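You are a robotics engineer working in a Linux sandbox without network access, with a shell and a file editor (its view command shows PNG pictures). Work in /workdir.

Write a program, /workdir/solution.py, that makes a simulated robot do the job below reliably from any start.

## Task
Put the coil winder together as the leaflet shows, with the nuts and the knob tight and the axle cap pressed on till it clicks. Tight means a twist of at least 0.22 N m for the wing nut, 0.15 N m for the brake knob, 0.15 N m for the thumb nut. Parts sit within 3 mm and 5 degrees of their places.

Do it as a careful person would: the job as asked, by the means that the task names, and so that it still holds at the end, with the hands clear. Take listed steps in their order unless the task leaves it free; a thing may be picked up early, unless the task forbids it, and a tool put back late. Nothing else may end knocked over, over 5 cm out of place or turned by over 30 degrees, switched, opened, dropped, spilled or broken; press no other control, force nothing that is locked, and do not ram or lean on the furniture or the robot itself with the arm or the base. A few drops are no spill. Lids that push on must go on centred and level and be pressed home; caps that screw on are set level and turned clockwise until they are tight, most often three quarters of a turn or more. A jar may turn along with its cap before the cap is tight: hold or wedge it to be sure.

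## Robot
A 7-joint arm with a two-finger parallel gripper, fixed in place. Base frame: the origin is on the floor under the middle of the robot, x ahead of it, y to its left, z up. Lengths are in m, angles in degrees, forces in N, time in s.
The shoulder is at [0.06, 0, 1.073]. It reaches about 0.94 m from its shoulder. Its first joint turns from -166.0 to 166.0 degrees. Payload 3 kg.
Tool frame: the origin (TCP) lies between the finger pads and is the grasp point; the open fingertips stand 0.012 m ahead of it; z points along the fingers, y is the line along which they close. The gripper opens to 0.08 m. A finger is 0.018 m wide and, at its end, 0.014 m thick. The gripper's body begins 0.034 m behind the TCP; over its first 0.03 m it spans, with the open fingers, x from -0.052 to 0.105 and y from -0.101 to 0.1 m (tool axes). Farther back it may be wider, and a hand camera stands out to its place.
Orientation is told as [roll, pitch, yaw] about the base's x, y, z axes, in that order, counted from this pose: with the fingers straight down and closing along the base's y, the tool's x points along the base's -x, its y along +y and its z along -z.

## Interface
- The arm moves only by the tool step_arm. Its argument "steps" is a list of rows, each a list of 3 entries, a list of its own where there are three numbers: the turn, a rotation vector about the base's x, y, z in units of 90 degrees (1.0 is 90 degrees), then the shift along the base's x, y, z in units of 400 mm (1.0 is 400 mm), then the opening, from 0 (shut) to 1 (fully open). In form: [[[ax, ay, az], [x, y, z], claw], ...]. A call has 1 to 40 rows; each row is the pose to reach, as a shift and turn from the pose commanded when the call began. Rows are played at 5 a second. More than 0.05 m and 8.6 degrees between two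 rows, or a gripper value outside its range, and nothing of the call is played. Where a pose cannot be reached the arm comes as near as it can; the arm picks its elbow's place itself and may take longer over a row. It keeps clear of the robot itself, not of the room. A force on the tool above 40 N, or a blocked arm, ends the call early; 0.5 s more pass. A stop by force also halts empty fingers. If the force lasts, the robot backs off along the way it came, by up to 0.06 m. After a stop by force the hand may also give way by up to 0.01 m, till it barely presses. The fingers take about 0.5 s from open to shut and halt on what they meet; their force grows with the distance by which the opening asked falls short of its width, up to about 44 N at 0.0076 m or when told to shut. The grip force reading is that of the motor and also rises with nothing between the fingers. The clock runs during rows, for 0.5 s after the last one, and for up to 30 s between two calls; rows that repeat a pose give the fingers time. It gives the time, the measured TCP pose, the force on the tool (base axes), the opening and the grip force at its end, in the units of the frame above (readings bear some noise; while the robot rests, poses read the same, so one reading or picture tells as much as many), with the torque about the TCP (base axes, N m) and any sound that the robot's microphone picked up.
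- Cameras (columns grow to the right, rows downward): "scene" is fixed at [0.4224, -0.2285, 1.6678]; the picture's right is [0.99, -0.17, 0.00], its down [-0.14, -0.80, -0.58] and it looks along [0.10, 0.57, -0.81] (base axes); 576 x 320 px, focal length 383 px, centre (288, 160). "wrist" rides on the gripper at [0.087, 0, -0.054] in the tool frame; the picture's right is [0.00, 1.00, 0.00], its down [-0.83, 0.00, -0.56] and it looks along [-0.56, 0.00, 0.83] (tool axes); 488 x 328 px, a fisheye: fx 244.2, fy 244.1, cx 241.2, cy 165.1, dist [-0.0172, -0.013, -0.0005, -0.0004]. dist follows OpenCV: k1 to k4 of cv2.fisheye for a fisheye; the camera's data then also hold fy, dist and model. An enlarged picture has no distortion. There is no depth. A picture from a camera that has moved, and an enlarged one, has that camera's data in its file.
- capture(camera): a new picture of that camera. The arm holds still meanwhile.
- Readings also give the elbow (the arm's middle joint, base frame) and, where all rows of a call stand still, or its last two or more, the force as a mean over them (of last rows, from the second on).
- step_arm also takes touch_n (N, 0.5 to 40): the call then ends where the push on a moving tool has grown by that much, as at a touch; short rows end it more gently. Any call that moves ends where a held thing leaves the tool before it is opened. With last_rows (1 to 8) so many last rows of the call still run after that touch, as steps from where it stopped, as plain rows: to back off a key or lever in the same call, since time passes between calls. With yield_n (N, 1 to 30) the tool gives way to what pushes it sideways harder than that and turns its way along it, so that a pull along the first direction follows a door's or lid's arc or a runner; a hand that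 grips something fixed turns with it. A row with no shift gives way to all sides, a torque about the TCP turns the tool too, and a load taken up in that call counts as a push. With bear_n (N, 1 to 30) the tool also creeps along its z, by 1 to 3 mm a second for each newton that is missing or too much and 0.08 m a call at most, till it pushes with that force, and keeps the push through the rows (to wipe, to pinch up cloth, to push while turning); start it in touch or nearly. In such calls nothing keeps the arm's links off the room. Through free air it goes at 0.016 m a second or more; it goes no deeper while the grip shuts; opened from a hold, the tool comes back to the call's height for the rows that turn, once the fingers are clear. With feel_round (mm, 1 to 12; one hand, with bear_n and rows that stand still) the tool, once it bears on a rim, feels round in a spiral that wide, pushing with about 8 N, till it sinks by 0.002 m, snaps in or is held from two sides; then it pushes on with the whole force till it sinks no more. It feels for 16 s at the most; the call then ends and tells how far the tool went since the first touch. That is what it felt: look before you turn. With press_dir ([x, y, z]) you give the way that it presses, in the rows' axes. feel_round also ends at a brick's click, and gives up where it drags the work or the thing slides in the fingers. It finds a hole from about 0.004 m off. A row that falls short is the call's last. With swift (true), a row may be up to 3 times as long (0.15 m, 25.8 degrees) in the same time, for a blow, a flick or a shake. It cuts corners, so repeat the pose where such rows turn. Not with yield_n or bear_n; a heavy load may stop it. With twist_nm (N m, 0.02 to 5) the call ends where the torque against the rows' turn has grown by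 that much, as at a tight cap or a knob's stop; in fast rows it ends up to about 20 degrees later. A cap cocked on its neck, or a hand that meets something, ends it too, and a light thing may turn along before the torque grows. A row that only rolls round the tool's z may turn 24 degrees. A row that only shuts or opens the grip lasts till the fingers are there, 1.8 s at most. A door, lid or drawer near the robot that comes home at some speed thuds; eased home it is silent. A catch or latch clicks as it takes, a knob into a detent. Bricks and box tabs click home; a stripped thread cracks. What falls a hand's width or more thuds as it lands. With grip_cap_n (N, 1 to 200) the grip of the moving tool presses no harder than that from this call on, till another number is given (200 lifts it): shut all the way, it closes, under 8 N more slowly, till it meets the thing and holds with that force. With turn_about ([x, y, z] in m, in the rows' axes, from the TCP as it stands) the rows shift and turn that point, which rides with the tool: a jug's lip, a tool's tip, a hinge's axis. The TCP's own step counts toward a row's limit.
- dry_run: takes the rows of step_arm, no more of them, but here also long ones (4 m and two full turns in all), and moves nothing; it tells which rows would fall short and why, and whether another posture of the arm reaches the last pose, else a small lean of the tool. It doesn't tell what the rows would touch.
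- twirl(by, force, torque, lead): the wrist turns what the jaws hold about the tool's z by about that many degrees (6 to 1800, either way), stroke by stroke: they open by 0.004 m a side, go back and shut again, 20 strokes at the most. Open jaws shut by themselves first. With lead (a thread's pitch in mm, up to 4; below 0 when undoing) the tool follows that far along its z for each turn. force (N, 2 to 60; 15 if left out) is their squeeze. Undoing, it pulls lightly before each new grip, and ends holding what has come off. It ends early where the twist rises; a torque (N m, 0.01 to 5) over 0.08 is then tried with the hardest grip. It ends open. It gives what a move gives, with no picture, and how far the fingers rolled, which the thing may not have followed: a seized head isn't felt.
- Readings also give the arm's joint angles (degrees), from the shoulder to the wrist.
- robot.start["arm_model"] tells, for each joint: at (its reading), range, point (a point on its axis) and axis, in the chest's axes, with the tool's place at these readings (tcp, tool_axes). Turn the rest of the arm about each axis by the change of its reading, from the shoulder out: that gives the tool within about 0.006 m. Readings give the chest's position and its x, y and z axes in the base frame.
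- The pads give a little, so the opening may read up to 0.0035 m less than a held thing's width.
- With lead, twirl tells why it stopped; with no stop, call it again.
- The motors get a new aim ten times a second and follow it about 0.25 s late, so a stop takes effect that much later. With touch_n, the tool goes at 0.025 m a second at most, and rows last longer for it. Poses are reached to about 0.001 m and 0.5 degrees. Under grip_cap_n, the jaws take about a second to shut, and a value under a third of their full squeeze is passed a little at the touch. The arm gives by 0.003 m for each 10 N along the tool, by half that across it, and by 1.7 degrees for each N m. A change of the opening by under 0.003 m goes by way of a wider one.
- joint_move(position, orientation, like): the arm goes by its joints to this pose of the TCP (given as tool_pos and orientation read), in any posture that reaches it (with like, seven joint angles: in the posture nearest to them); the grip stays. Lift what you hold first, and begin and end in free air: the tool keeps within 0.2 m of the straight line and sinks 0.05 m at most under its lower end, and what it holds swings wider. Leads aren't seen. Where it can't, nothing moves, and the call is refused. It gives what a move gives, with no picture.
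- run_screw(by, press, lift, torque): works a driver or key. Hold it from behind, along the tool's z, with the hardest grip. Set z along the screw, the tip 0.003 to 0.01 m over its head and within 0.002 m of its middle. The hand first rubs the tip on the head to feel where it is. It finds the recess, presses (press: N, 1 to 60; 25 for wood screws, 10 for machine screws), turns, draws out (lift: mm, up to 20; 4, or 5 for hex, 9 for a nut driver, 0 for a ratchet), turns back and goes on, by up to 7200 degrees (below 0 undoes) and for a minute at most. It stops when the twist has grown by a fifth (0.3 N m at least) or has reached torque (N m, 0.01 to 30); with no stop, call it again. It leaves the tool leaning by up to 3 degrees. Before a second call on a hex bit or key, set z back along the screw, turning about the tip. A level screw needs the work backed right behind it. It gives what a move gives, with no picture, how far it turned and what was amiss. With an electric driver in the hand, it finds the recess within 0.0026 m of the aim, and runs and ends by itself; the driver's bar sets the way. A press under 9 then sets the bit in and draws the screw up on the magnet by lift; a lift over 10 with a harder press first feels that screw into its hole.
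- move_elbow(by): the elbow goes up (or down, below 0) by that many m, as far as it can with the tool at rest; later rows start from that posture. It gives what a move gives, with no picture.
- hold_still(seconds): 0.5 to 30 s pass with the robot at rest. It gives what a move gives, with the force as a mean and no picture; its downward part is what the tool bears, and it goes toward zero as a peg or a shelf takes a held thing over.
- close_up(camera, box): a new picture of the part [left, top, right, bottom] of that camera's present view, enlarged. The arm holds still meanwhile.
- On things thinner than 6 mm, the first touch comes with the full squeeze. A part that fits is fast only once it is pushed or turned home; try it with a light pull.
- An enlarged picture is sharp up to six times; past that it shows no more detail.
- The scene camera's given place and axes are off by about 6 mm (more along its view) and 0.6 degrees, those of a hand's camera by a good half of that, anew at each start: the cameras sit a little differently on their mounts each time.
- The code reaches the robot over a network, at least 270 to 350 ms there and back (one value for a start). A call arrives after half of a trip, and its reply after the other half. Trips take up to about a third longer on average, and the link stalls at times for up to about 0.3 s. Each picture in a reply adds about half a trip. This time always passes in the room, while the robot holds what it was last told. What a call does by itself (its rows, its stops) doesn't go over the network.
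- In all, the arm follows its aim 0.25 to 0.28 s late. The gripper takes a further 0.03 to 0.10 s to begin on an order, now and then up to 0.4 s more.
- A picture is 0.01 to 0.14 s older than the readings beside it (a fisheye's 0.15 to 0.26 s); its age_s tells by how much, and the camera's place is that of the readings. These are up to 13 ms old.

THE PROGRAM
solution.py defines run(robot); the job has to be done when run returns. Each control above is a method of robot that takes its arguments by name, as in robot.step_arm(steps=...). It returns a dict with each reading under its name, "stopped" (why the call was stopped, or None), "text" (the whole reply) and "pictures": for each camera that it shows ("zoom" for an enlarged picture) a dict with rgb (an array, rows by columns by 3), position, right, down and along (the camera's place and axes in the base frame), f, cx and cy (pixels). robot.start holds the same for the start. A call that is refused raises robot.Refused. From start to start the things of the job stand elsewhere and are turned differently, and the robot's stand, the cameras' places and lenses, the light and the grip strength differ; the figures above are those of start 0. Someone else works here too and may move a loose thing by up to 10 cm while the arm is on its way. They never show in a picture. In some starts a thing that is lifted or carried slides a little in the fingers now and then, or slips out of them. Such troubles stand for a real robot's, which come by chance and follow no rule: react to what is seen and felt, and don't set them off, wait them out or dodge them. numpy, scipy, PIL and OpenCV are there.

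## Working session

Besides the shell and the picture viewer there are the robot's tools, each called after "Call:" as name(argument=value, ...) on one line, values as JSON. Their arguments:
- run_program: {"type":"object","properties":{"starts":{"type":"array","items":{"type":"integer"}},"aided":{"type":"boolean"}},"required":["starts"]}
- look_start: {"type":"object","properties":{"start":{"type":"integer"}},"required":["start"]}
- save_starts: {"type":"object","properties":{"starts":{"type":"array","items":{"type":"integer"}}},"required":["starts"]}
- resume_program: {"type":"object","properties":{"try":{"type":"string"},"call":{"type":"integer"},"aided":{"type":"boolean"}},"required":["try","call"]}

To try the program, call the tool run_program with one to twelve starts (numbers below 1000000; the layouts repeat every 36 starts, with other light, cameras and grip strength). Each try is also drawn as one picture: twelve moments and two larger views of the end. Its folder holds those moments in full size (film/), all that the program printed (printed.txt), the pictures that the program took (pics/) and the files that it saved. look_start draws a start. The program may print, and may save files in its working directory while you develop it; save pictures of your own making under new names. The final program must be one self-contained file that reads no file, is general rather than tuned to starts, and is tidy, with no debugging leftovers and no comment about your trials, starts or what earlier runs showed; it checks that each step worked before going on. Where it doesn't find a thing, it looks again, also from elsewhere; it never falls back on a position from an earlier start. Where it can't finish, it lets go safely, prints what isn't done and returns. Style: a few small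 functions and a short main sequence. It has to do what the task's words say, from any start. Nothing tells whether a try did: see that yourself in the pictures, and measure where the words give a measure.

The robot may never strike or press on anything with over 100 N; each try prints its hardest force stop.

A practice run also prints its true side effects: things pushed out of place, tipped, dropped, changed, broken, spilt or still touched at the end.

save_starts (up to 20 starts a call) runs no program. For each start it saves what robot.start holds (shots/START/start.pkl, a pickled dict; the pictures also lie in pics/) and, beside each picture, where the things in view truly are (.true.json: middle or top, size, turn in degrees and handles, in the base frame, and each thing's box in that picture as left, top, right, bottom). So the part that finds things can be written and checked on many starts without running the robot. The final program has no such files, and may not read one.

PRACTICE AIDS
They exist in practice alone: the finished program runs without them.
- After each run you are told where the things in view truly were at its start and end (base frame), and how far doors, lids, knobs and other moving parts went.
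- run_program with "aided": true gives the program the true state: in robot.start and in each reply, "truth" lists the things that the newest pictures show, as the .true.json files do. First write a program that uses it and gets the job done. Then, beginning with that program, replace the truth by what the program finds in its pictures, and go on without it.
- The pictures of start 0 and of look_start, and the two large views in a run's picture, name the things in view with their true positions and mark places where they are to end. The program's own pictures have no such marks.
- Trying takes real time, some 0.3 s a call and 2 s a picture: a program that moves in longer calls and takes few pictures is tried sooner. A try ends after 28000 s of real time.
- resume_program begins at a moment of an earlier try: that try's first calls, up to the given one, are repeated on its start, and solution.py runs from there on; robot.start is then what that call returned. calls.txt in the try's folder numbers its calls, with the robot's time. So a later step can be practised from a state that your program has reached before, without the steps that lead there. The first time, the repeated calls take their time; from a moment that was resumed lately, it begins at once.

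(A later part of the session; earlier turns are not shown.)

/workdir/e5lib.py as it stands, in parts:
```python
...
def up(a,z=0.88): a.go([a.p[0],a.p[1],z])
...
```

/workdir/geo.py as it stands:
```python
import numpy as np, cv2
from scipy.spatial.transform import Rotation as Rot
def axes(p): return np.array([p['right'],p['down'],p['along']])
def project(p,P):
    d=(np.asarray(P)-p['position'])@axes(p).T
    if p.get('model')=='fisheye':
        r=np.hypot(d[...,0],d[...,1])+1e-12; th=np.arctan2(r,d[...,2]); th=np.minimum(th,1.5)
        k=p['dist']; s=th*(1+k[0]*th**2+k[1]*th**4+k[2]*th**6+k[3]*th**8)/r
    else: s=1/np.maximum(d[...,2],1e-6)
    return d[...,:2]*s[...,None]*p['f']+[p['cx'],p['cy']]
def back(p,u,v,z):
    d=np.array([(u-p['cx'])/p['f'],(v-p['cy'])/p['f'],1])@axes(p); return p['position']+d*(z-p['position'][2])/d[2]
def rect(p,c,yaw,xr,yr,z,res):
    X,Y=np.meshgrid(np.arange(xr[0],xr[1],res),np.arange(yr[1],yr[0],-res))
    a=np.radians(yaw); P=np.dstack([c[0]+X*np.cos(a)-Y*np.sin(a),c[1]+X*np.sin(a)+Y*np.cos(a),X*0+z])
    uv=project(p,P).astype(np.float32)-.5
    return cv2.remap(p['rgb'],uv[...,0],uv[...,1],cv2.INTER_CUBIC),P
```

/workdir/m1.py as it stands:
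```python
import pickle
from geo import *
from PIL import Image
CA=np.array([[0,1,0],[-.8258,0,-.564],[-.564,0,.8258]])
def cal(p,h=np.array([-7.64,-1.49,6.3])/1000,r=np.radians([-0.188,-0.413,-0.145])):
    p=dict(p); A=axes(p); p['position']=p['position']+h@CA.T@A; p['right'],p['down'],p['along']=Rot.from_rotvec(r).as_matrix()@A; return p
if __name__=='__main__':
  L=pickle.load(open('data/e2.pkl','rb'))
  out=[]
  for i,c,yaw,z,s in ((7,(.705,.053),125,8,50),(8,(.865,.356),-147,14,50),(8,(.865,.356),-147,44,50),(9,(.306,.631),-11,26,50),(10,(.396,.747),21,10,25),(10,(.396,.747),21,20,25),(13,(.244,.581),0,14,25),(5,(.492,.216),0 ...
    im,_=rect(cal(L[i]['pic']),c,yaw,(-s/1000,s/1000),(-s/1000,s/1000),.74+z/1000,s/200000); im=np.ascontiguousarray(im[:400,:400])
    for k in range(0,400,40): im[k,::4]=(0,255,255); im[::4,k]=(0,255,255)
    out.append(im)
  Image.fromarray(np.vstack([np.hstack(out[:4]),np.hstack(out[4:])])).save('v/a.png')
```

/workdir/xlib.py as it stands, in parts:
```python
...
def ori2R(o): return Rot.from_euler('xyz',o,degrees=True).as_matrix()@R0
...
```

```bash
cd /workdir; mkdir -p old src; mv e[0-9]*.py ba0.py m1.py st.py old/; cat > st.py <<'E'
import pickle,numpy as np
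from xlib import ori2R
np.set_printoptions(suppress=True,linewidth=200,precision=4)
for s in range(20):
    S=pickle.load(open(f'shots/{s}/start.pkl','rb')); p=S['pictures']['wrist']; R=ori2R(S['orientation'])
    print(s,((p['position']-S['tool_pos'])@R*1000).round(1),p['along']@R,p['right']@R,p['f'],p['cx'],p['cy'],p['rgb'].shape,p['dist'],S['pictures']['scene']['f'],S['pictures']['scene']['rgb'].shape,S['pictures']['scene'].get('dist'))
L=pickle.load(open('data/e3.pkl','rb'))
for l in L[:16:2]:
    p=l['pic'];R=ori2R(l['orientation']);print(((p['position']-l['tool_pos'])@R*1000).round(1),p['along']@R,p['right']@R,np.round(l['box']),p['f'],p['cx'],p['cy'],p.get('age_s'))
E
python3 st.py
```

```text
0 [ 86.7  -1.1 -53. ] [-0.564   0.0003  0.8258] [ 0.0002  1.     -0.0002] 244.2 241.2 165.1 (328, 488, 3) [-0.0172 -0.013  -0.0005 -0.0004] 383.2 (320, 576, 3) None
1 [ 85.9   0.6 -53.2] [-0.5627 -0.0005  0.8266] [-0.0002  1.      0.0006] 244.2 241.2 165.1 (328, 488, 3) [-0.0172 -0.013  -0.0005 -0.0004] 439.6 (320, 576, 3) None
2 [ 86.2  -0.8 -53.1] [-0.5622 -0.0009  0.827 ] [0.0005 1.     0.0014] 244.2 241.2 165.1 (328, 488, 3) [-0.0172 -0.013  -0.0005 -0.0004] 439.6 (320, 576, 3) None
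3 [ 85.6   0.2 -53.2] [-0.5624 -0.0004  0.8269] [0.0003 1.     0.0008] 244.2 241.2 165.1 (328, 488, 3) [-0.0172 -0.013  -0.0005 -0.0004] 329.6 (320, 576, 3) None
4 [ 86.   -0.6 -53. ] [-0.5621 -0.0009  0.8271] [0.0001 1.     0.0013] 244.2 241.2 165.1 (328, 488, 3) [-0.0172 -0.013  -0.0005 -0.0004] 290.9 (320, 576, 3) None
5 [ 86.   -0.6 -53.3] [-0.5622 -0.0012  0.827 ] [0.0004 1.     0.0017] 244.2 241.2 165.1 (328, 488, 3) [-0.0172 -0.013  -0.0005 -0.0004] 349.7 (320, 576, 3) None
6 [ 87.1  -0.6 -53.3] [-0.5631  0.0005  0.8264] [ 0.0004  1.     -0.0003] 244.2 241.2 165.1 (328, 488, 3) [-0.0172 -0.013  -0.0005 -0.0004] 439.6 (320, 576, 3) None
7 [ 85.9  -0.7 -52.9] [-0.562  -0.0005  0.8271] [-0.001   1.     -0.0001] 244.2 241.2 165.1 (328, 488, 3) [-0.0172 -0.013  -0.0005 -0.0004] 374.9 (320, 576, 3) None
8 [ 86.2   1.  -53.4] [-0.5619 -0.0004  0.8272] [-0.0024  1.     -0.0011] 244.2 241.2 165.1 (328, 488, 3) [-0.0172 -0.013  -0.0005 -0.0004] 399.2 (320, 576, 3) None
9 [ 86.9   0.4 -53.5] [-0.5622  0.      0.827 ] [0.0002 1.     0.0001] 244.2 241.2 165.1 (328, 488, 3) [-0.0172 -0.013  -0.0005 -0.0004] 414.4 (320, 576, 3) None
10 [ 86.1  -0.7 -53.3] [-0.5623 -0.001   0.827 ] [-0.0008  1.      0.0008] 244.2 241.2 165.1 (328, 488, 3) [-0.0172 -0.013  -0.0005 -0.0004] 439.6 (320, 576, 3) None
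11 [ 87.6   0.1 -53. ] [-0.5617 -0.0007  0.8273] [0.001  1.     0.0015] 244.2 241.2 165.1 (328, 488, 3) [-0.0172 -0.013  -0.0005 -0.0004] 390.9 (320, 576, 3) None
12 [ 87.2   1.1 -53.3] [-0.562   0.0004  0.8272] [ 0.0005  1.     -0.0002] 244.2 241.2 165.1 (328, 488, 3) [-0.0172 -0.013  -0.0005 -0.0004] 427.8 (320, 576, 3) None
13 [ 85.7  -0.6 -53.1] [-0.5606  0.0011  0.8281] [-0.0001  1.     -0.0013] 244.2 241.2 165.1 (328, 488, 3) [-0.0172 -0.013  -0.0005 -0.0004] 424.0 (320, 576, 3) None
14 [ 87.2   0.5 -53.3] [-0.5631  0.0006  0.8263] [0.0011 1.     0.    ] 244.2 241.2 165.1 (328, 488, 3) [-0.0172 -0.013  -0.0005 -0.0004] 439.6 (320, 576, 3) None
15 [ 87.4   0.7 -53.1] [-0.5616  0.0006  0.8274] [ 0.0004  1.     -0.0004] 244.2 241.2 165.1 (328, 488, 3) [-0.0172 -0.013  -0.0005 -0.0004] 341.6 (320, 576, 3) None
16 [ 86.5  -0.9 -53.1] [-0.5615 -0.0003  0.8274] [-0.0005  1.      0.0002] 244.2 241.2 165.1 (328, 488, 3) [-0.0172 -0.013  -0.0005 -0.0004] 430.5 (320, 576, 3) None
17 [ 87.5   0.5 -53. ] [-0.563  -0.0003  0.8265] [0.0012 1.     0.0012] 244.2 241.2 165.1 (328, 488, 3) [-0.0172 -0.013  -0.0005 -0.0004] 439.6 (320, 576, 3) None
18 [ 85.6  -0.4 -53.4] [-0.5626  0.0002  0.8268] [0.0007 1.     0.0002] 244.2 241.2 165.1 (328, 488, 3) [-0.0172 -0.013  -0.0005 -0.0004] 348.1 (320, 576, 3) None
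19 [ 87.2   0.5 -53.4] [-0.5617 -0.0004  0.8273] [0.0007 1.     0.001 ] 244.2 241.2 165.1 (328, 488, 3) [-0.0172 -0.013  -0.0005 -0.0004] 350.7 (320, 576, 3) None
[ 85.9  -0.7 -53.1] [-0.5627  0.0009  0.8267] [-0.0002  1.     -0.0013] [193. 131. 291. 197.] 1189.9 239.9 249.4 0.237
[ 86.1  -0.6 -53.3] [-0.5626  0.0005  0.8267] [-0.001   1.     -0.0013] [182. 122. 304. 204.] 944.3 236.3 252.4 0.254
[ 87.4  -0.8 -53. ] [-0.5638 -0.0008  0.8259] [0.0005 1.     0.0014] [181.  60. 303. 142.] 889.2 240.6 496.4 0.256
[ 87.3  -0.8 -53. ] [-0.5636 -0.0009  0.826 ] [0.0002 1.     0.0013] [192.  68. 290. 133.] 1130.5 244.8 560.6 0.229
[ 87.1   0.7 -53.1] [-0.5612 -0.0013  0.8276] [0.0001 1.     0.0018] [192. 132. 290. 198.] 1191.5 244.8 244.4 0.235
[ 87.4   0.7 -53.1] [-0.5618 -0.0005  0.8273] [0.0003 1.     0.0009] [182. 125. 304. 207.] 944.3 236.3 240.2 0.238
[ 86.    0.6 -53. ] [-0.5615  0.0006  0.8274] [ 0.      1.     -0.0007] [180.  60. 302. 142.] 889.2 244.6 496.4 0.23
[ 86.    0.4 -53.1] [-0.5615  0.0006  0.8274] [-0.0001  1.0001 -0.0008] [193.  71. 290. 137.] 1145.2 242.2 546.7 0.23
```

```bash
cd /workdir; cat > src/a.py <<'E'
"""Puts the coil winder together.

Lengths are in mm and angles in degrees. Once the winder's plate is found, places are given in
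its frame: the origin lies on the table between the cover studs, x runs along the plate toward
the hand wheel, y points away from the robot and z up.
"""
from dataclasses import dataclass, field, replace

import cv2
import numpy as np
from scipy.optimize import least_squares
from scipy.spatial.transform import Rotation

UP = np.array([0.0, 0.0, 1.0])
SHOULDER = np.array([60.0, 0.0, 1073.0])
TABLE_HEIGHT = 740.0
FINGERTIP = 12.4
CAMERA_AT = np.array([87.0, 0.0, -54.0])
CAMERA_AXES = np.array([[0, 1, 0], [-0.8269, 0, -0.5623], [-0.5623, 0, 0.8269]]).T
PLATE_TOP = 16.0
PLATE_MIDDLE = np.array([-1.0, 4.0, 0.0])
PLATE_SIZE = (354.0, 120.0)


def spin(axis, degrees):
    return Rotation.from_euler(axis, degrees, degrees=True).as_matrix()


def toward(degrees):
    """Level unit vectors that point in the given directions."""
    angle = np.radians(degrees)
    return np.stack([np.cos(angle), np.sin(angle), 0 * angle], -1)


def direction(vector):
    return np.degrees(np.arctan2(vector[1], vector[0]))


def spread(vector):
    return np.hypot(vector[..., 0], vector[..., 1])


def at_height(point, z):
    return np.array([point[0], point[1], z], float)


def tool_axes(heading, tilt):
    """The camera's side of the hand faces heading; tilt raises that side."""
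    return spin("z", heading) @ spin("y", -tilt) @ np.diag([1.0, -1.0, -1.0])


class View:
    """A picture with the place and the axes of its camera."""

    def __init__(self, picture, at, axes):
        self.rgb = picture["rgb"]
        self.focal, self.centre = picture["f"], np.array([picture["cx"], picture["cy"]]) - 0.5
        self.fisheye = picture["dist"] if picture.get("model") == "fisheye" else None
        self.at, self.axes = at, axes
        self.fields = {}

    def project(self, points):
        ray = (points - self.at) @ self.axes
        if self.fisheye is None:
            scale = 1 / np.maximum(ray[..., 2], 1e-3)
        else:
            angle = np.minimum(np.arctan2(spread(ray), ray[..., 2]), 1.5)
            scale = angle * np.polyval([*self.fisheye[::-1], 1], angle ** 2) / (spread(ray) + 1e-9)
        return ray[..., :2] * scale[..., None] * self.focal + self.centre

    def sample(self, image, points):
        """The image's values at a two-dimensional array of points; zero outside the picture."""
        return cv2.remap(image, self.project(points).astype(np.float32), None, cv2.INTER_LINEAR)


def grid(middle, half_x, half_y, step):
    x, y = np.meshgrid(*(step * np.arange(-(half // step), half // step + 1) for half in (half_x, half_y)))
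    return middle + np.dstack([x, y, 0 * x])


class Arm:
    """The robot, addressed in the work frame."""

    def __init__(self, robot):
        self.robot = robot
        self.lens = robot.start["pictures"]["wrist"]
        self.origin, self.frame = TABLE_HEIGHT * UP, np.eye(3)
        self.mount_at, self.mount_axes = CAMERA_AT, CAMERA_AXES
        self.reading = robot.start
        self.aim_at, self.aim_axes = self.at, self.axes
        self.aim_opening = 80.0

    @property
    def at(self):
        return self.to_work(1000 * np.array(self.reading["tool_pos"]))

    @property
    def axes(self):
        return self.frame.T @ spin("xyz", self.reading["orientation"]) @ np.diag([-1.0, 1.0, -1.0])

    @property
    def shoulder(self):
        return self.to_work(SHOULDER)

    def to_work(self, point):
        return (point - self.origin) @ self.frame

    def move_frame(self, origin, yaw):
        """Takes the given place and turn as the new work frame."""
        turn = spin("z", yaw)
        self.aim_at, self.aim_axes = (self.aim_at - origin) @ turn, turn.T @ self.aim_axes
        self.origin, self.frame = self.origin + self.frame @ origin, self.frame @ turn

    def roll(self, at, heading):
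        """How far the wrist is rolled from the middle of its range."""
        return (heading - direction(at - self.shoulder) - 45) % 360 - 180

    def play(self, rows, **options):
        """Plays rows of (place, axes, opening); tells whether they ran to their end."""
        for first in range(0, len(rows), 40):
            batch = rows[first:first + 40]
            steps = [[list(self.frame @ Rotation.from_matrix(axes @ self.aim_axes.T).as_rotvec() / (np.pi / 2)),
                      list(self.frame @ (at - self.aim_at) / 400), min(1.0, opening / 80)]
                     for at, axes, opening in batch]
            self.reading = self.robot.step_arm(steps=steps, **options)
            self.aim_at, self.aim_axes, self.aim_opening = batch[-1]
            if self.reading["stopped"] or "out of reach" in self.reading["text"]:
                self.aim_at, self.aim_axes = self.at, self.axes
                return False
        return True

    def move(self, at, heading=None, tilt=None, opening=None, pace=40.0, rest=0, **options):
        """Moves along a straight line by at most pace a row, rolling the wrist within its range."""
        heading0 = direction(self.aim_axes[:, 1]) + 90
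        tilt0 = np.degrees(np.arcsin(self.aim_axes[2, 0]))
        turn = 0.0
        if heading is not None:
            swing = direction(at - self.shoulder) - direction(self.aim_at - self.shoulder)
            turn = self.roll(at, heading) - self.roll(self.aim_at, heading0) + (swing + 180) % 360 - 180
        lean = 0.0 if tilt is None else tilt - tilt0
        opening = self.aim_opening if opening is None else opening
        count = int(max(np.linalg.norm(at - self.aim_at) / pace, np.hypot(turn, lean) / 8)) + 1
        rows = [(self.aim_at + share * (at - self.aim_at), tool_axes(heading0 + share * turn, tilt0 + share * lean), opening)
                for share in np.arange(1, count + 1) / count]
        return self.play(rows + rows[-1:] * rest, **options)

    def view(self, picture):
        return View(picture, self.at + self.axes @ self.mount_at, self.axes @ self.mount_axes)

    def look(self, point=None, width=None):
        """A picture from the hand: the whole view, or about width across around the point."""
        if point is None:
            return self.view(self.robot.capture(camera="wrist")["pictures"]["wrist"])
        whole = self.view(self.lens)
        size = np.array(whole.rgb.shape[1::-1])
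        half = np.clip(whole.focal * np.arctan(width / 2 / np.linalg.norm(point - whole.at)), 36, 150)
        middle = np.clip(whole.project(point), half, size - half)
        box = [int(round(edge)) for edge in (*(middle - half), *(middle + half))]
        return self.view(self.robot.close_up(camera="wrist", box=box)["pictures"]["zoom"])

    def scene(self, picture):
        axes = np.array([picture["right"], picture["down"], picture["along"]]).T
        return View(picture, self.to_work(1000 * np.array(picture["position"])), self.frame.T @ axes)

    def overlook(self, point, height=380.0, slant=0.4):
        """Brings the camera to the given height, looking outward and down at the point."""
        outward = direction(point - self.shoulder)
        distance = spread(point - self.shoulder)
        stand = np.clip(distance - slant * height, 330, 640)
        tilt = np.clip(22 - np.degrees(np.arctan2(distance - stand, height)), -20, 30)
        camera = at_height(self.shoulder + stand * toward(outward), height)
        self.move(camera - tool_axes(outward + 180, tilt) @ CAMERA_AT, outward + 180, tilt, opening=80)


def find_plate(view, middle, reach):
    """Origin and yaw of the green plate with the share of it that is seen, searched around middle."""
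    step = 4
    places = grid(at_height(middle, PLATE_TOP), reach, reach, step)
    red, green, blue = np.moveaxis(view.sample(cv2.blur(view.rgb, (3, 3)), places).astype(np.float32), 2, 0)
    mask = ((green > 1.12 * red + 3) & (green > 0.95 * blue)).astype(np.float32)
    mask -= (np.minimum(red, blue) > 140) | (blue > 1.3 * green)
    best = (-1.0, None, None)
    for yaw in range(0, 180, 2):
        local = np.abs(grid(0, 220, 220, step) @ spin("z", yaw))[..., :2] - np.array(PLATE_SIZE) / 2
        inside, around = local.max(2) < 0, (local.max(2) > 0) & (local.max(2) < 25)
        share = cv2.filter2D(mask, -1, (inside - 0.5 * around).astype(np.float32) / inside.sum(),
                             borderType=cv2.BORDER_CONSTANT)
        if share.max() > best[0]:
            best = (share.max(), at_height(places.reshape(-1, 3)[share.argmax()], 0), yaw)
    return best
E
cat > t1.py <<'E'
import pickle,time
exec(open('src/a.py').read())
B=pickle.load(open('data/bases.pkl','rb'))
class R: pass
for s in range(20):
    r=R(); r.start=pickle.load(open(f'shots/{s}/start.pkl','rb')); a=Arm(r); t=time.time()
    v=a.scene(r.start['pictures']['scene']); b=find_plate(v,a.shoulder,900); w=find_plate(a.view(a.lens),a.shoulder,900)
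    c=b[1]; yaw=b[2]
    if toward(yaw+90)@(c-a.shoulder)<0: yaw-=180
    print(s,round(b[0],2),b[1],yaw,'| wrist',round(w[0],2),w[1],w[2],'shoulder',((a.shoulder-c)@spin('z',yaw)).round(),round(time.time()-t,1))
E
python3 t1.py
```

```text
0 0.93 [516. 456.   0.] -44 | wrist 0.9 [512. 448.   0.] 136 shoulder [ -11. -645.  333.] 1.3
1 0.91 [424. 376.   0.] -46 | wrist 0.92 [452. 376.   0.] 134 shoulder [  18. -523.  333.] 1.2
2 0.92 [348. 488.   0.] -44 | wrist 0.92 [340. 488.   0.] 134 shoulder [ 132. -551.  333.] 1.2
3 0.95 [460. 384.   0.] -44 | wrist 0.89 [444. 364.   0.] 134 shoulder [ -21. -554.  333.] 1.2
4 0.93 [592.  68.   0.] -90 | wrist 0.88 [584.  44.   0.] 90 shoulder [  68. -532.  333.] 1.2
5 0.92 [468. 356.   0.] -44 | wrist 0.94 [488. 348.   0.] 136 shoulder [ -46. -540.  333.] 1.2
6 0.94 [540. 372.   0.] -46 | wrist 0.95 [516. 368.   0.] 136 shoulder [ -66. -604.  333.] 1.2
7 0.94 [452. 428.   0.] -44 | wrist 0.94 [448. 448.   0.] 136 shoulder [  15. -580.  333.] 1.2
8 0.91 [440. 452.   0.] -46 | wrist 0.89 [432. 448.   0.] 134 shoulder [  61. -587.  333.] 1.2
9 0.91 [472. 492.   0.] -44 | wrist 0.89 [480. 472.   0.] 134 shoulder [  45. -640.  333.] 1.2
10 0.92 [ 400. -340.    0.] -136 | wrist 0.94 [ 412. -348.    0.] 46 shoulder [   8. -481.  333.] 1.1
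11 0.85 [592. -44.   0.] -90 | wrist 0.9 [584. -52.   0.] 92 shoulder [ -44. -532.  333.] 1.2
12 0.92 [392. 404.   0.] -46 | wrist 0.94 [412. 412.   0.] 134 shoulder [  60. -519.  333.] 1.2
13 0.89 [732.  20.   0.] -90 | wrist 0.86 [720.  -8.   0.] 92 shoulder [  20. -672.  333.] 1.3
14 0.88 [408. 400.   0.] -46 | wrist 0.69 [388. 428.   0.] 132 shoulder [  46. -528.  333.] 1.2
15 0.91 [408. 484.   0.] -44 | wrist 0.92 [408. 480.   0.] 136 shoulder [  86. -590.  333.] 1.2
16 0.92 [500. 404.   0.] -46 | wrist 0.93 [488. 416.   0.] 134 shoulder [ -15. -597.  333.] 1.2
17 0.95 [408. 420.   0.] -46 | wrist 0.93 [408. 412.   0.] 136 shoulder [  60. -542.  333.] 1.2
18 0.94 [508. 380.   0.] -44 | wrist 0.88 [516. 368.   0.] 134 shoulder [ -58. -585.  333.] 1.2
19 0.88 [484. 496.   0.] -46 | wrist 0.9 [476. 484.   0.] 136 shoulder [  62. -650.  333.] 1.2
```

```bash
cd /workdir; cat > src/rec.py <<'E'


import pickle as _pk, time as _tm, traceback as _tb, sys as _sys
class Recorder:
    def __init__(s, robot):
        s._r=robot; s.start=robot.start; s.Refused=robot.Refused; s.log=[]; s.tag=None; s.t0=_tm.time(); s._add('start',{},robot.start)
    def _add(s,name,kw,r):
        r=dict(r)
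        if r.get('pictures'):
            r['pictures']={k:{**p,'rgb':cv2.imencode('.jpg',p['rgb'][...,::-1],[cv2.IMWRITE_JPEG_QUALITY,95,cv2.IMWRITE_JPEG_SAMPLING_FACTOR,0x111111])[1].tobytes()} for k,p in r['pictures'].items()}
        f=_sys._getframe(2); st=[]
        while f and len(st)<8 and f.f_code.co_name not in('run','_job'): st.append(f.f_code.co_name); f=f.f_back
        s.log.append(dict(name=name,kw=kw,r=r,tag=s.tag,stack=st[::-1]))
    def __getattr__(s,name):
        def call(**kw):
            r=getattr(s._r,name)(**kw); s._add(name,kw,r); return r
        return call
_job=run
def run(robot):
    global REC
    REC=Recorder(robot)
    try: _job(REC)
    except Exception: print(_tb.format_exc())
    finally:
        _pk.dump(REC.log,open('log.pkl','wb'))
        print('## calls',len(REC.log),'sim',max(l['r'].get('time',0) for l in REC.log),'real',round(_tm.time()-REC.t0))
E
cat > c1.py <<'E'


def run(robot):
    rng=np.random.default_rng(int(robot.start['tool_pos'][0]*1e4))
    arm=Arm(robot)
    s,c,yaw=find_plate(arm.scene(robot.start['pictures']['scene']),arm.shoulder,900)
    if toward(yaw+90)@(c-arm.shoulder)<0: yaw-=180
    arm.move_frame(c-spin('z',yaw)@PLATE_MIDDLE,yaw)
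    robot.log[0]['frame']=(arm.origin,arm.frame)
    groups=[np.array(g,float) for g in((0,0,35),(-105,6,70),(115,14,48))]
    def shots():
        arm.reading=robot.hold_still(seconds=.5)
        v=arm.look()
        for g in groups:
            u=v.project(g)
            if 50<u[0]<438 and 40<u[1]<220: arm.look(g,130)
    robot.tag='cal'
    arm.overlook(np.zeros(3)); shots()
    az=direction(-arm.shoulder)
    for rel in (90,180,270,360):
        arm.move(np.array([0,-20,180.]),az+rel,0); shots()
    robot.tag='survey'; T={}
    for j,y in enumerate((-170,10,190)):
        for x in (-460,-230,0,230,460)[::(-1)**j]:
            P=np.array([x,y,0.]); arm.overlook(P); arm.look(P,310)
            for t in robot.log[-1]['r']['truth']: T[(t['name'],*np.round(t['centre'],2))]=t
    T=[(t['name'],arm.to_work(1000*np.array(t['centre']))) for t in T.values()]
    print(len(T),{n for n,p in T})
    M=[p for n,p in T if 'mandrel' in n][0]
    for n,P in sorted(T,key=lambda t:t[1][0]):
        if 'leaflet' in n or 'block' in n or 'mug' in n: continue
        robot.tag=n
        if spread(P-arm.shoulder)>740 or spread(P-arm.shoulder)<380 or spread(P-M)<90 or P[1]>50:
            arm.overlook(P,250,.8); arm.reading=robot.hold_still(seconds=.5); arm.look(P,200 if 'mandrel' in n else 130)
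        else:
            arm.move(at_height(P,170),direction(P-arm.shoulder)+rng.uniform(100,340),0)
            arm.move(at_height(P,115 if spread(P-M)<170 or 'spool' in n or 'wheel' in n else 80)); arm.reading=robot.hold_still(seconds=.5); arm.look(P,130 if 'cover' in n else 90)
            arm.move(at_height(P,170))
    robot.tag='low'
    arm.move(np.array([0,-20,180.]),az+90,0)
    for rel in (90,180,270,360):
        arm.move(np.array([0,-10,112.]),az+rel,0); arm.reading=robot.hold_still(seconds=.5); arm.look(groups[0],110)
E
cat src/a.py c1.py src/rec.py > solution.py
```

```text
(no output)
```

Call:
run_program(starts=[1,10,13], aided=true)

```text
start 1: the program ran to its end; ended at 201 s after 138 calls; force stops 0; side effects: none; picture: runs/012_start1/film.png
truly, at the start (base frame, m): cork disc middle [0.718, 0.002, 0.744], turned 173.0 degrees; wire spool middle [0.326, 0.693, 0.765], turned 109.0 degrees; felt pad middle [0.063, 0.446, 0.744], turned 89.0 degrees; felt pad middle [0.43, 0.141, 0.744], turned 4.0 degrees; steel spring middle [0.065, 0.518, 0.75], turned 54.0 degrees; grooved roller middle [0.514, 0.419, 0.746], turned -145.0 degrees; grooved roller middle [0.528, -0.018, 0.746], turned -168.0 degrees; grooved roller middle [0.805, 0.304, 0.746], turned -159.0 degrees; grooved roller middle [0.304, 0.295, 0.746], turned 100.0 degrees; grooved roller middle [0.243, 0.317, 0.746], turned 49.0 degrees; roller cover middle [0.664, 0.141, 0.744], turned 96.0 degrees; hand wheel middle [0.796, 0.071, 0.762], turned 89.0 degrees; winding mandrel middle [0.146, 0.55, 0.81], turned -34.0 degrees; wing nut middle [0.121, 0.42, 0.75], turned 92.0 degrees; brake knob middle [0.376, 0.632, 0.746], turned -71.0 degrees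; thumb nut middle [0.21, 0.382, 0.744], turned -3.0 degrees
truly, at the end (base frame, m): cork disc middle [0.718, 0.002, 0.744], turned 173.0 degrees; wire spool middle [0.326, 0.693, 0.765], turned 109.0 degrees; felt pad middle [0.063, 0.446, 0.744], turned 89.0 degrees; felt pad middle [0.43, 0.141, 0.744], turned 4.0 degrees; steel spring middle [0.065, 0.518, 0.75], turned 54.0 degrees; grooved roller middle [0.514, 0.419, 0.746], turned -145.0 degrees; grooved roller middle [0.528, -0.018, 0.746], turned -168.0 degrees; grooved roller middle [0.304, 0.295, 0.746], turned 100.0 degrees; grooved roller middle [0.243, 0.317, 0.746], turned 49.0 degrees; roller cover middle [0.664, 0.141, 0.744], turned 96.0 degrees; hand wheel middle [0.796, 0.071, 0.762], turned 89.0 degrees; winding mandrel middle [0.146, 0.55, 0.81], turned -34.0 degrees; wing nut middle [0.121, 0.42, 0.75], turned 92.0 degrees; brake knob middle [0.376, 0.632, 0.746], turned -71.0 degrees; thumb nut middle [0.21, 0.382, 0.744], turned -3.0 degrees; thumb nut middle [0.367, 0.271, 0.744], turned -142.0 degrees
17 {'felt pad', 'hand wheel', 'winding mandrel', 'wire spool', 'thumb nut', 'cork disc', 'brake knob', 'grooved roller', 'wing nut', 'roller cover', 'steel spring'}
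## calls 139 sim 200.0 real 166

start 10: the program ran to its end; ended at 193 s after 131 calls; force stops 0; side effects: none; picture: runs/012_start10/film.png
truly, at the start (base frame, m): cork disc middle [0.217, -0.622, 0.744], turned 15.0 degrees; wire spool middle [0.689, 0.012, 0.765], turned -93.0 degrees; felt pad middle [0.397, -0.157, 0.744], turned -71.0 degrees; felt pad middle [0.298, -0.552, 0.744], turned 169.0 degrees; steel spring middle [0.28, -0.267, 0.75], turned 35.0 degrees; grooved roller middle [0.536, -0.158, 0.746], turned 51.0 degrees; grooved roller middle [0.433, -0.097, 0.746], turned -104.0 degrees; grooved roller middle [0.233, -0.272, 0.746], turned -119.0 degrees; grooved roller middle [0.256, -0.213, 0.746], turned 67.0 degrees; grooved roller middle [0.314, -0.229, 0.746], turned -82.0 degrees; roller cover middle [0.085, -0.44, 0.744], turned -101.0 degrees; hand wheel middle [0.207, -0.371, 0.762], turned 19.0 degrees; winding mandrel middle [0.732, -0.153, 0.81], turned -131.0 degrees; wing nut middle [0.511, 0.021, 0.75], turned -65.0 degrees; brake knob middle [0.6, -0.144, 0.746], turned 171.0 degrees; thumb nut middle [0.641, -0.238, 0.744], turned 29.0 degrees
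truly, at the end (base frame, m): cork disc middle [0.217, -0.622, 0.744], turned 15.0 degrees; wire spool middle [0.689, 0.012, 0.765], turned -93.0 degrees; felt pad middle [0.397, -0.157, 0.744], turned -71.0 degrees; felt pad middle [0.298, -0.552, 0.744], turned 169.0 degrees; steel spring middle [0.28, -0.267, 0.75], turned 35.0 degrees; grooved roller middle [0.536, -0.158, 0.746], turned 51.0 degrees; grooved roller middle [0.433, -0.097, 0.746], turned -104.0 degrees; grooved roller middle [0.233, -0.272, 0.746], turned -119.0 degrees; grooved roller middle [0.256, -0.213, 0.746], turned 67.0 degrees; grooved roller middle [0.314, -0.229, 0.746], turned -82.0 degrees; roller cover middle [0.085, -0.44, 0.744], turned -101.0 degrees; hand wheel middle [0.207, -0.371, 0.762], turned 19.0 degrees; winding mandrel middle [0.732, -0.153, 0.81], turned -131.0 degrees; wing nut middle [0.511, 0.021, 0.75], turned -65.0 degrees; brake knob middle [0.6, -0.144, 0.746], turned 171.0 degrees; thumb nut middle [0.641, -0.238, 0.744], turned 29.0 degrees
16 {'roller cover', 'felt pad', 'cork disc', 'wing nut', 'thumb nut', 'grooved roller', 'wire spool', 'hand wheel', 'steel spring', 'winding mandrel', 'brake knob'}
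## calls 132 sim 192.7 real 160

start 13: the program ran to its end; ended at 211 s after 139 calls; force stops 0; side effects: none; picture: runs/012_start13/film.png
truly, at the start (base frame, m): cork disc middle [0.646, -0.431, 0.744], turned -171.0 degrees; wire spool middle [0.739, 0.24, 0.765], turned -120.0 degrees; felt pad middle [0.839, -0.035, 0.744], turned -23.0 degrees; felt pad middle [0.558, -0.273, 0.744], turned 64.0 degrees; steel spring middle [0.598, 0.055, 0.75], turned 86.0 degrees; grooved roller middle [0.79, -0.311, 0.746], turned 16.0 degrees; grooved roller middle [0.845, -0.191, 0.746], turned 94.0 degrees; grooved roller middle [0.569, -0.056, 0.746], turned -33.0 degrees; grooved roller middle [0.613, 0.249, 0.746], turned 162.0 degrees; grooved roller middle [0.637, 0.093, 0.746], turned 113.0 degrees; roller cover middle [0.624, -0.148, 0.744], turned 177.0 degrees; hand wheel middle [0.698, -0.331, 0.762], turned -161.0 degrees; winding mandrel middle [0.9, 0.286, 0.81], turned -71.0 degrees; wing nut middle [0.621, 0.19, 0.75], turned 68.0 degrees; brake knob middle [0.631, -0.03, 0.746], turned 67.0 degrees; thumb nut middle [0.835, 0.11, 0.744], turned 21.0 degrees
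truly, at the end (base frame, m): cork disc middle [0.646, -0.431, 0.744], turned -171.0 degrees; wire spool middle [0.739, 0.24, 0.765], turned -120.0 degrees; felt pad middle [0.839, -0.035, 0.744], turned -23.0 degrees; felt pad middle [0.558, -0.273, 0.744], turned 64.0 degrees; steel spring middle [0.598, 0.055, 0.75], turned 86.0 degrees; grooved roller middle [0.79, -0.311, 0.746], turned 16.0 degrees; grooved roller middle [0.845, -0.191, 0.746], turned 94.0 degrees; grooved roller middle [0.569, -0.056, 0.746], turned -33.0 degrees; grooved roller middle [0.613, 0.249, 0.746], turned 162.0 degrees; grooved roller middle [0.637, 0.093, 0.746], turned 113.0 degrees; roller cover middle [0.624, -0.148, 0.744], turned 177.0 degrees; hand wheel middle [0.698, -0.331, 0.762], turned -161.0 degrees; winding mandrel middle [0.9, 0.286, 0.81], turned -71.0 degrees; wing nut middle [0.621, 0.19, 0.75], turned 68.0 degrees; brake knob middle [0.631, -0.03, 0.746], turned 67.0 degrees; thumb nut middle [0.835, 0.11, 0.744], turned 21.0 degrees
16 {'thumb nut', 'cork disc', 'brake knob', 'felt pad', 'roller cover', 'winding mandrel', 'hand wheel', 'grooved roller', 'wire spool', 'steel spring', 'wing nut'}
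## calls 140 sim 210.1 real 168
```

```bash
ls /workdir/runs; ls -la /workdir/runs/012*
```

```text
002_start0
003_start0
004_start0
005_start0
006_start0
007_start0
008_start0
009_start0
010_start0
011_start0
012_start1
012_start10
012_start13
/workdir/runs/012_start1:
total 5356
drwxr-xr-x  4 agent agent    4096 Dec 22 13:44 .
drwxr-xr-x 15 agent agent    4096 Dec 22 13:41 ..
-rw-r--r--  1 agent agent    2762 Jan  1  1970 calls.txt
drwxr-xr-x  2 agent agent    4096 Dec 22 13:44 film
-rw-r--r--  1 agent agent 1762153 Jan  1  1970 film.png
-rw-r--r--  1 agent agent 3681134 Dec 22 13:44 log.pkl
drwxr-xr-x  2 agent agent    4096 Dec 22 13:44 pics
-rw-r--r--  1 agent agent     197 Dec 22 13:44 printed.txt
-rw-r--r--  1 agent agent   11820 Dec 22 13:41 solution.py

/workdir/runs/012_start10:
total 4824
drwxr-xr-x  4 agent agent    4096 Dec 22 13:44 .
drwxr-xr-x 15 agent agent    4096 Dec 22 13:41 ..
-rw-r--r--  1 agent agent    2612 Jan  1  1970 calls.txt
drwxr-xr-x  2 agent agent    4096 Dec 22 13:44 film
-rw-r--r--  1 agent agent 1697738 Jan  1  1970 film.png
-rw-r--r--  1 agent agent 3199080 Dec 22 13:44 log.pkl
drwxr-xr-x  2 agent agent    4096 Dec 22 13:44 pics
-rw-r--r--  1 agent agent     197 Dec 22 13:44 printed.txt
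-rw-r--r--  1 agent agent   11820 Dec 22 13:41 solution.py

/workdir/runs/012_start13:
total 5140
drwxr-xr-x  4 agent agent    4096 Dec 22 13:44 .
drwxr-xr-x 15 agent agent    4096 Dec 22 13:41 ..
-rw-r--r--  1 agent agent    2778 Jan  1  1970 calls.txt
drwxr-xr-x  2 agent agent    4096 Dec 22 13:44 film
-rw-r--r--  1 agent agent 1765280 Jan  1  1970 film.png
-rw-r--r--  1 agent agent 3460135 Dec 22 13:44 log.pkl
drwxr-xr-x  2 agent agent    4096 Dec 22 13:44 pics
-rw-r--r--  1 agent agent     197 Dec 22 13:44 printed.txt
-rw-r--r--  1 agent agent   11820 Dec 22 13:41 solution.py
```

```bash
cd /workdir; cat > dev.py <<'E'
import pickle,glob,time,sys,os
for _f in sorted(glob.glob('src/[a-e].py')): exec(compile(open(_f).read(),_f,'exec'))
np.set_printoptions(suppress=True,linewidth=200,precision=2)
class Stub: pass
def load(f):
    L=pickle.load(open(f,'rb')); last=None
    for i,l in enumerate(L):
        if 'tool_pos' in l['r']: last=l['r']
        l['reading']=last; l['i']=i
        for p in (l['r'].get('pictures') or {}).values():
            p['rgb']=np.ascontiguousarray(cv2.imdecode(np.frombuffer(p['rgb'],np.uint8),1)[...,::-1]); l['pic']=p
    r=Stub(); r.start=L[0]['r']; arm=Arm(r)
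    if 'frame' in L[0]: arm.origin,arm.frame=L[0]['frame']
    if 'mount' in L[0]: arm.mount_at,arm.mount_axes=L[0]['mount']
    return arm,L
def V(arm,l):
    arm.reading=l['reading']; return arm.view(l['pic'])
def mont(ims,cols,scale=1,out='v/a.png'):
    ims=[cv2.resize(i,None,fx=scale,fy=scale,interpolation=cv2.INTER_AREA) for i in ims]
    h=max(i.shape[0] for i in ims);w=max(i.shape[1] for i in ims); M=np.zeros((h*-(-len(ims)//cols),w*cols,3),np.uint8)
    for k,i in enumerate(ims): M[k//cols*h:k//cols*h+i.shape[0],k%cols*w:k%cols*w+i.shape[1]]=i if i.ndim==3 else i[...,None]
    cv2.imwrite(out,M[...,::-1])
def dots(im,uv,c=(0,255,255),r=1):
    for u in uv.reshape(-1,2):
        if abs(u).max()<1e4: cv2.circle(im,tuple(int(round(x*16)) for x in u),int(r*16),c,-1,cv2.LINE_AA,4)
    return im
def label(im,t,at=(4,16),s=.55,c=(255,255,0)):
    cv2.putText(im,t,tuple(int(a) for a in at),0,s,(0,0,0),3,cv2.LINE_AA);cv2.putText(im,t,tuple(int(a) for a in at),0,s,c,1,cv2.LINE_AA); return im
E
for s in 1 10 13; do cp runs/012_start$s/log.pkl data/c$s.pkl; done
python3 - <<'E'
exec(open('dev.py').read())
arm,L=load('data/c1.pkl')
mont([l['pic']['rgb'][::-1,::-1] for l in L if l['tag']=='survey' and 'pic' in l],5,.7)
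arm,L=load('data/c10.pkl')
mont([l['pic']['rgb'][::-1,::-1] for l in L if l['tag'] in('cal','low') and 'pic' in l],6,.58,'v/b.png')
E
```

```text
(no output)
```

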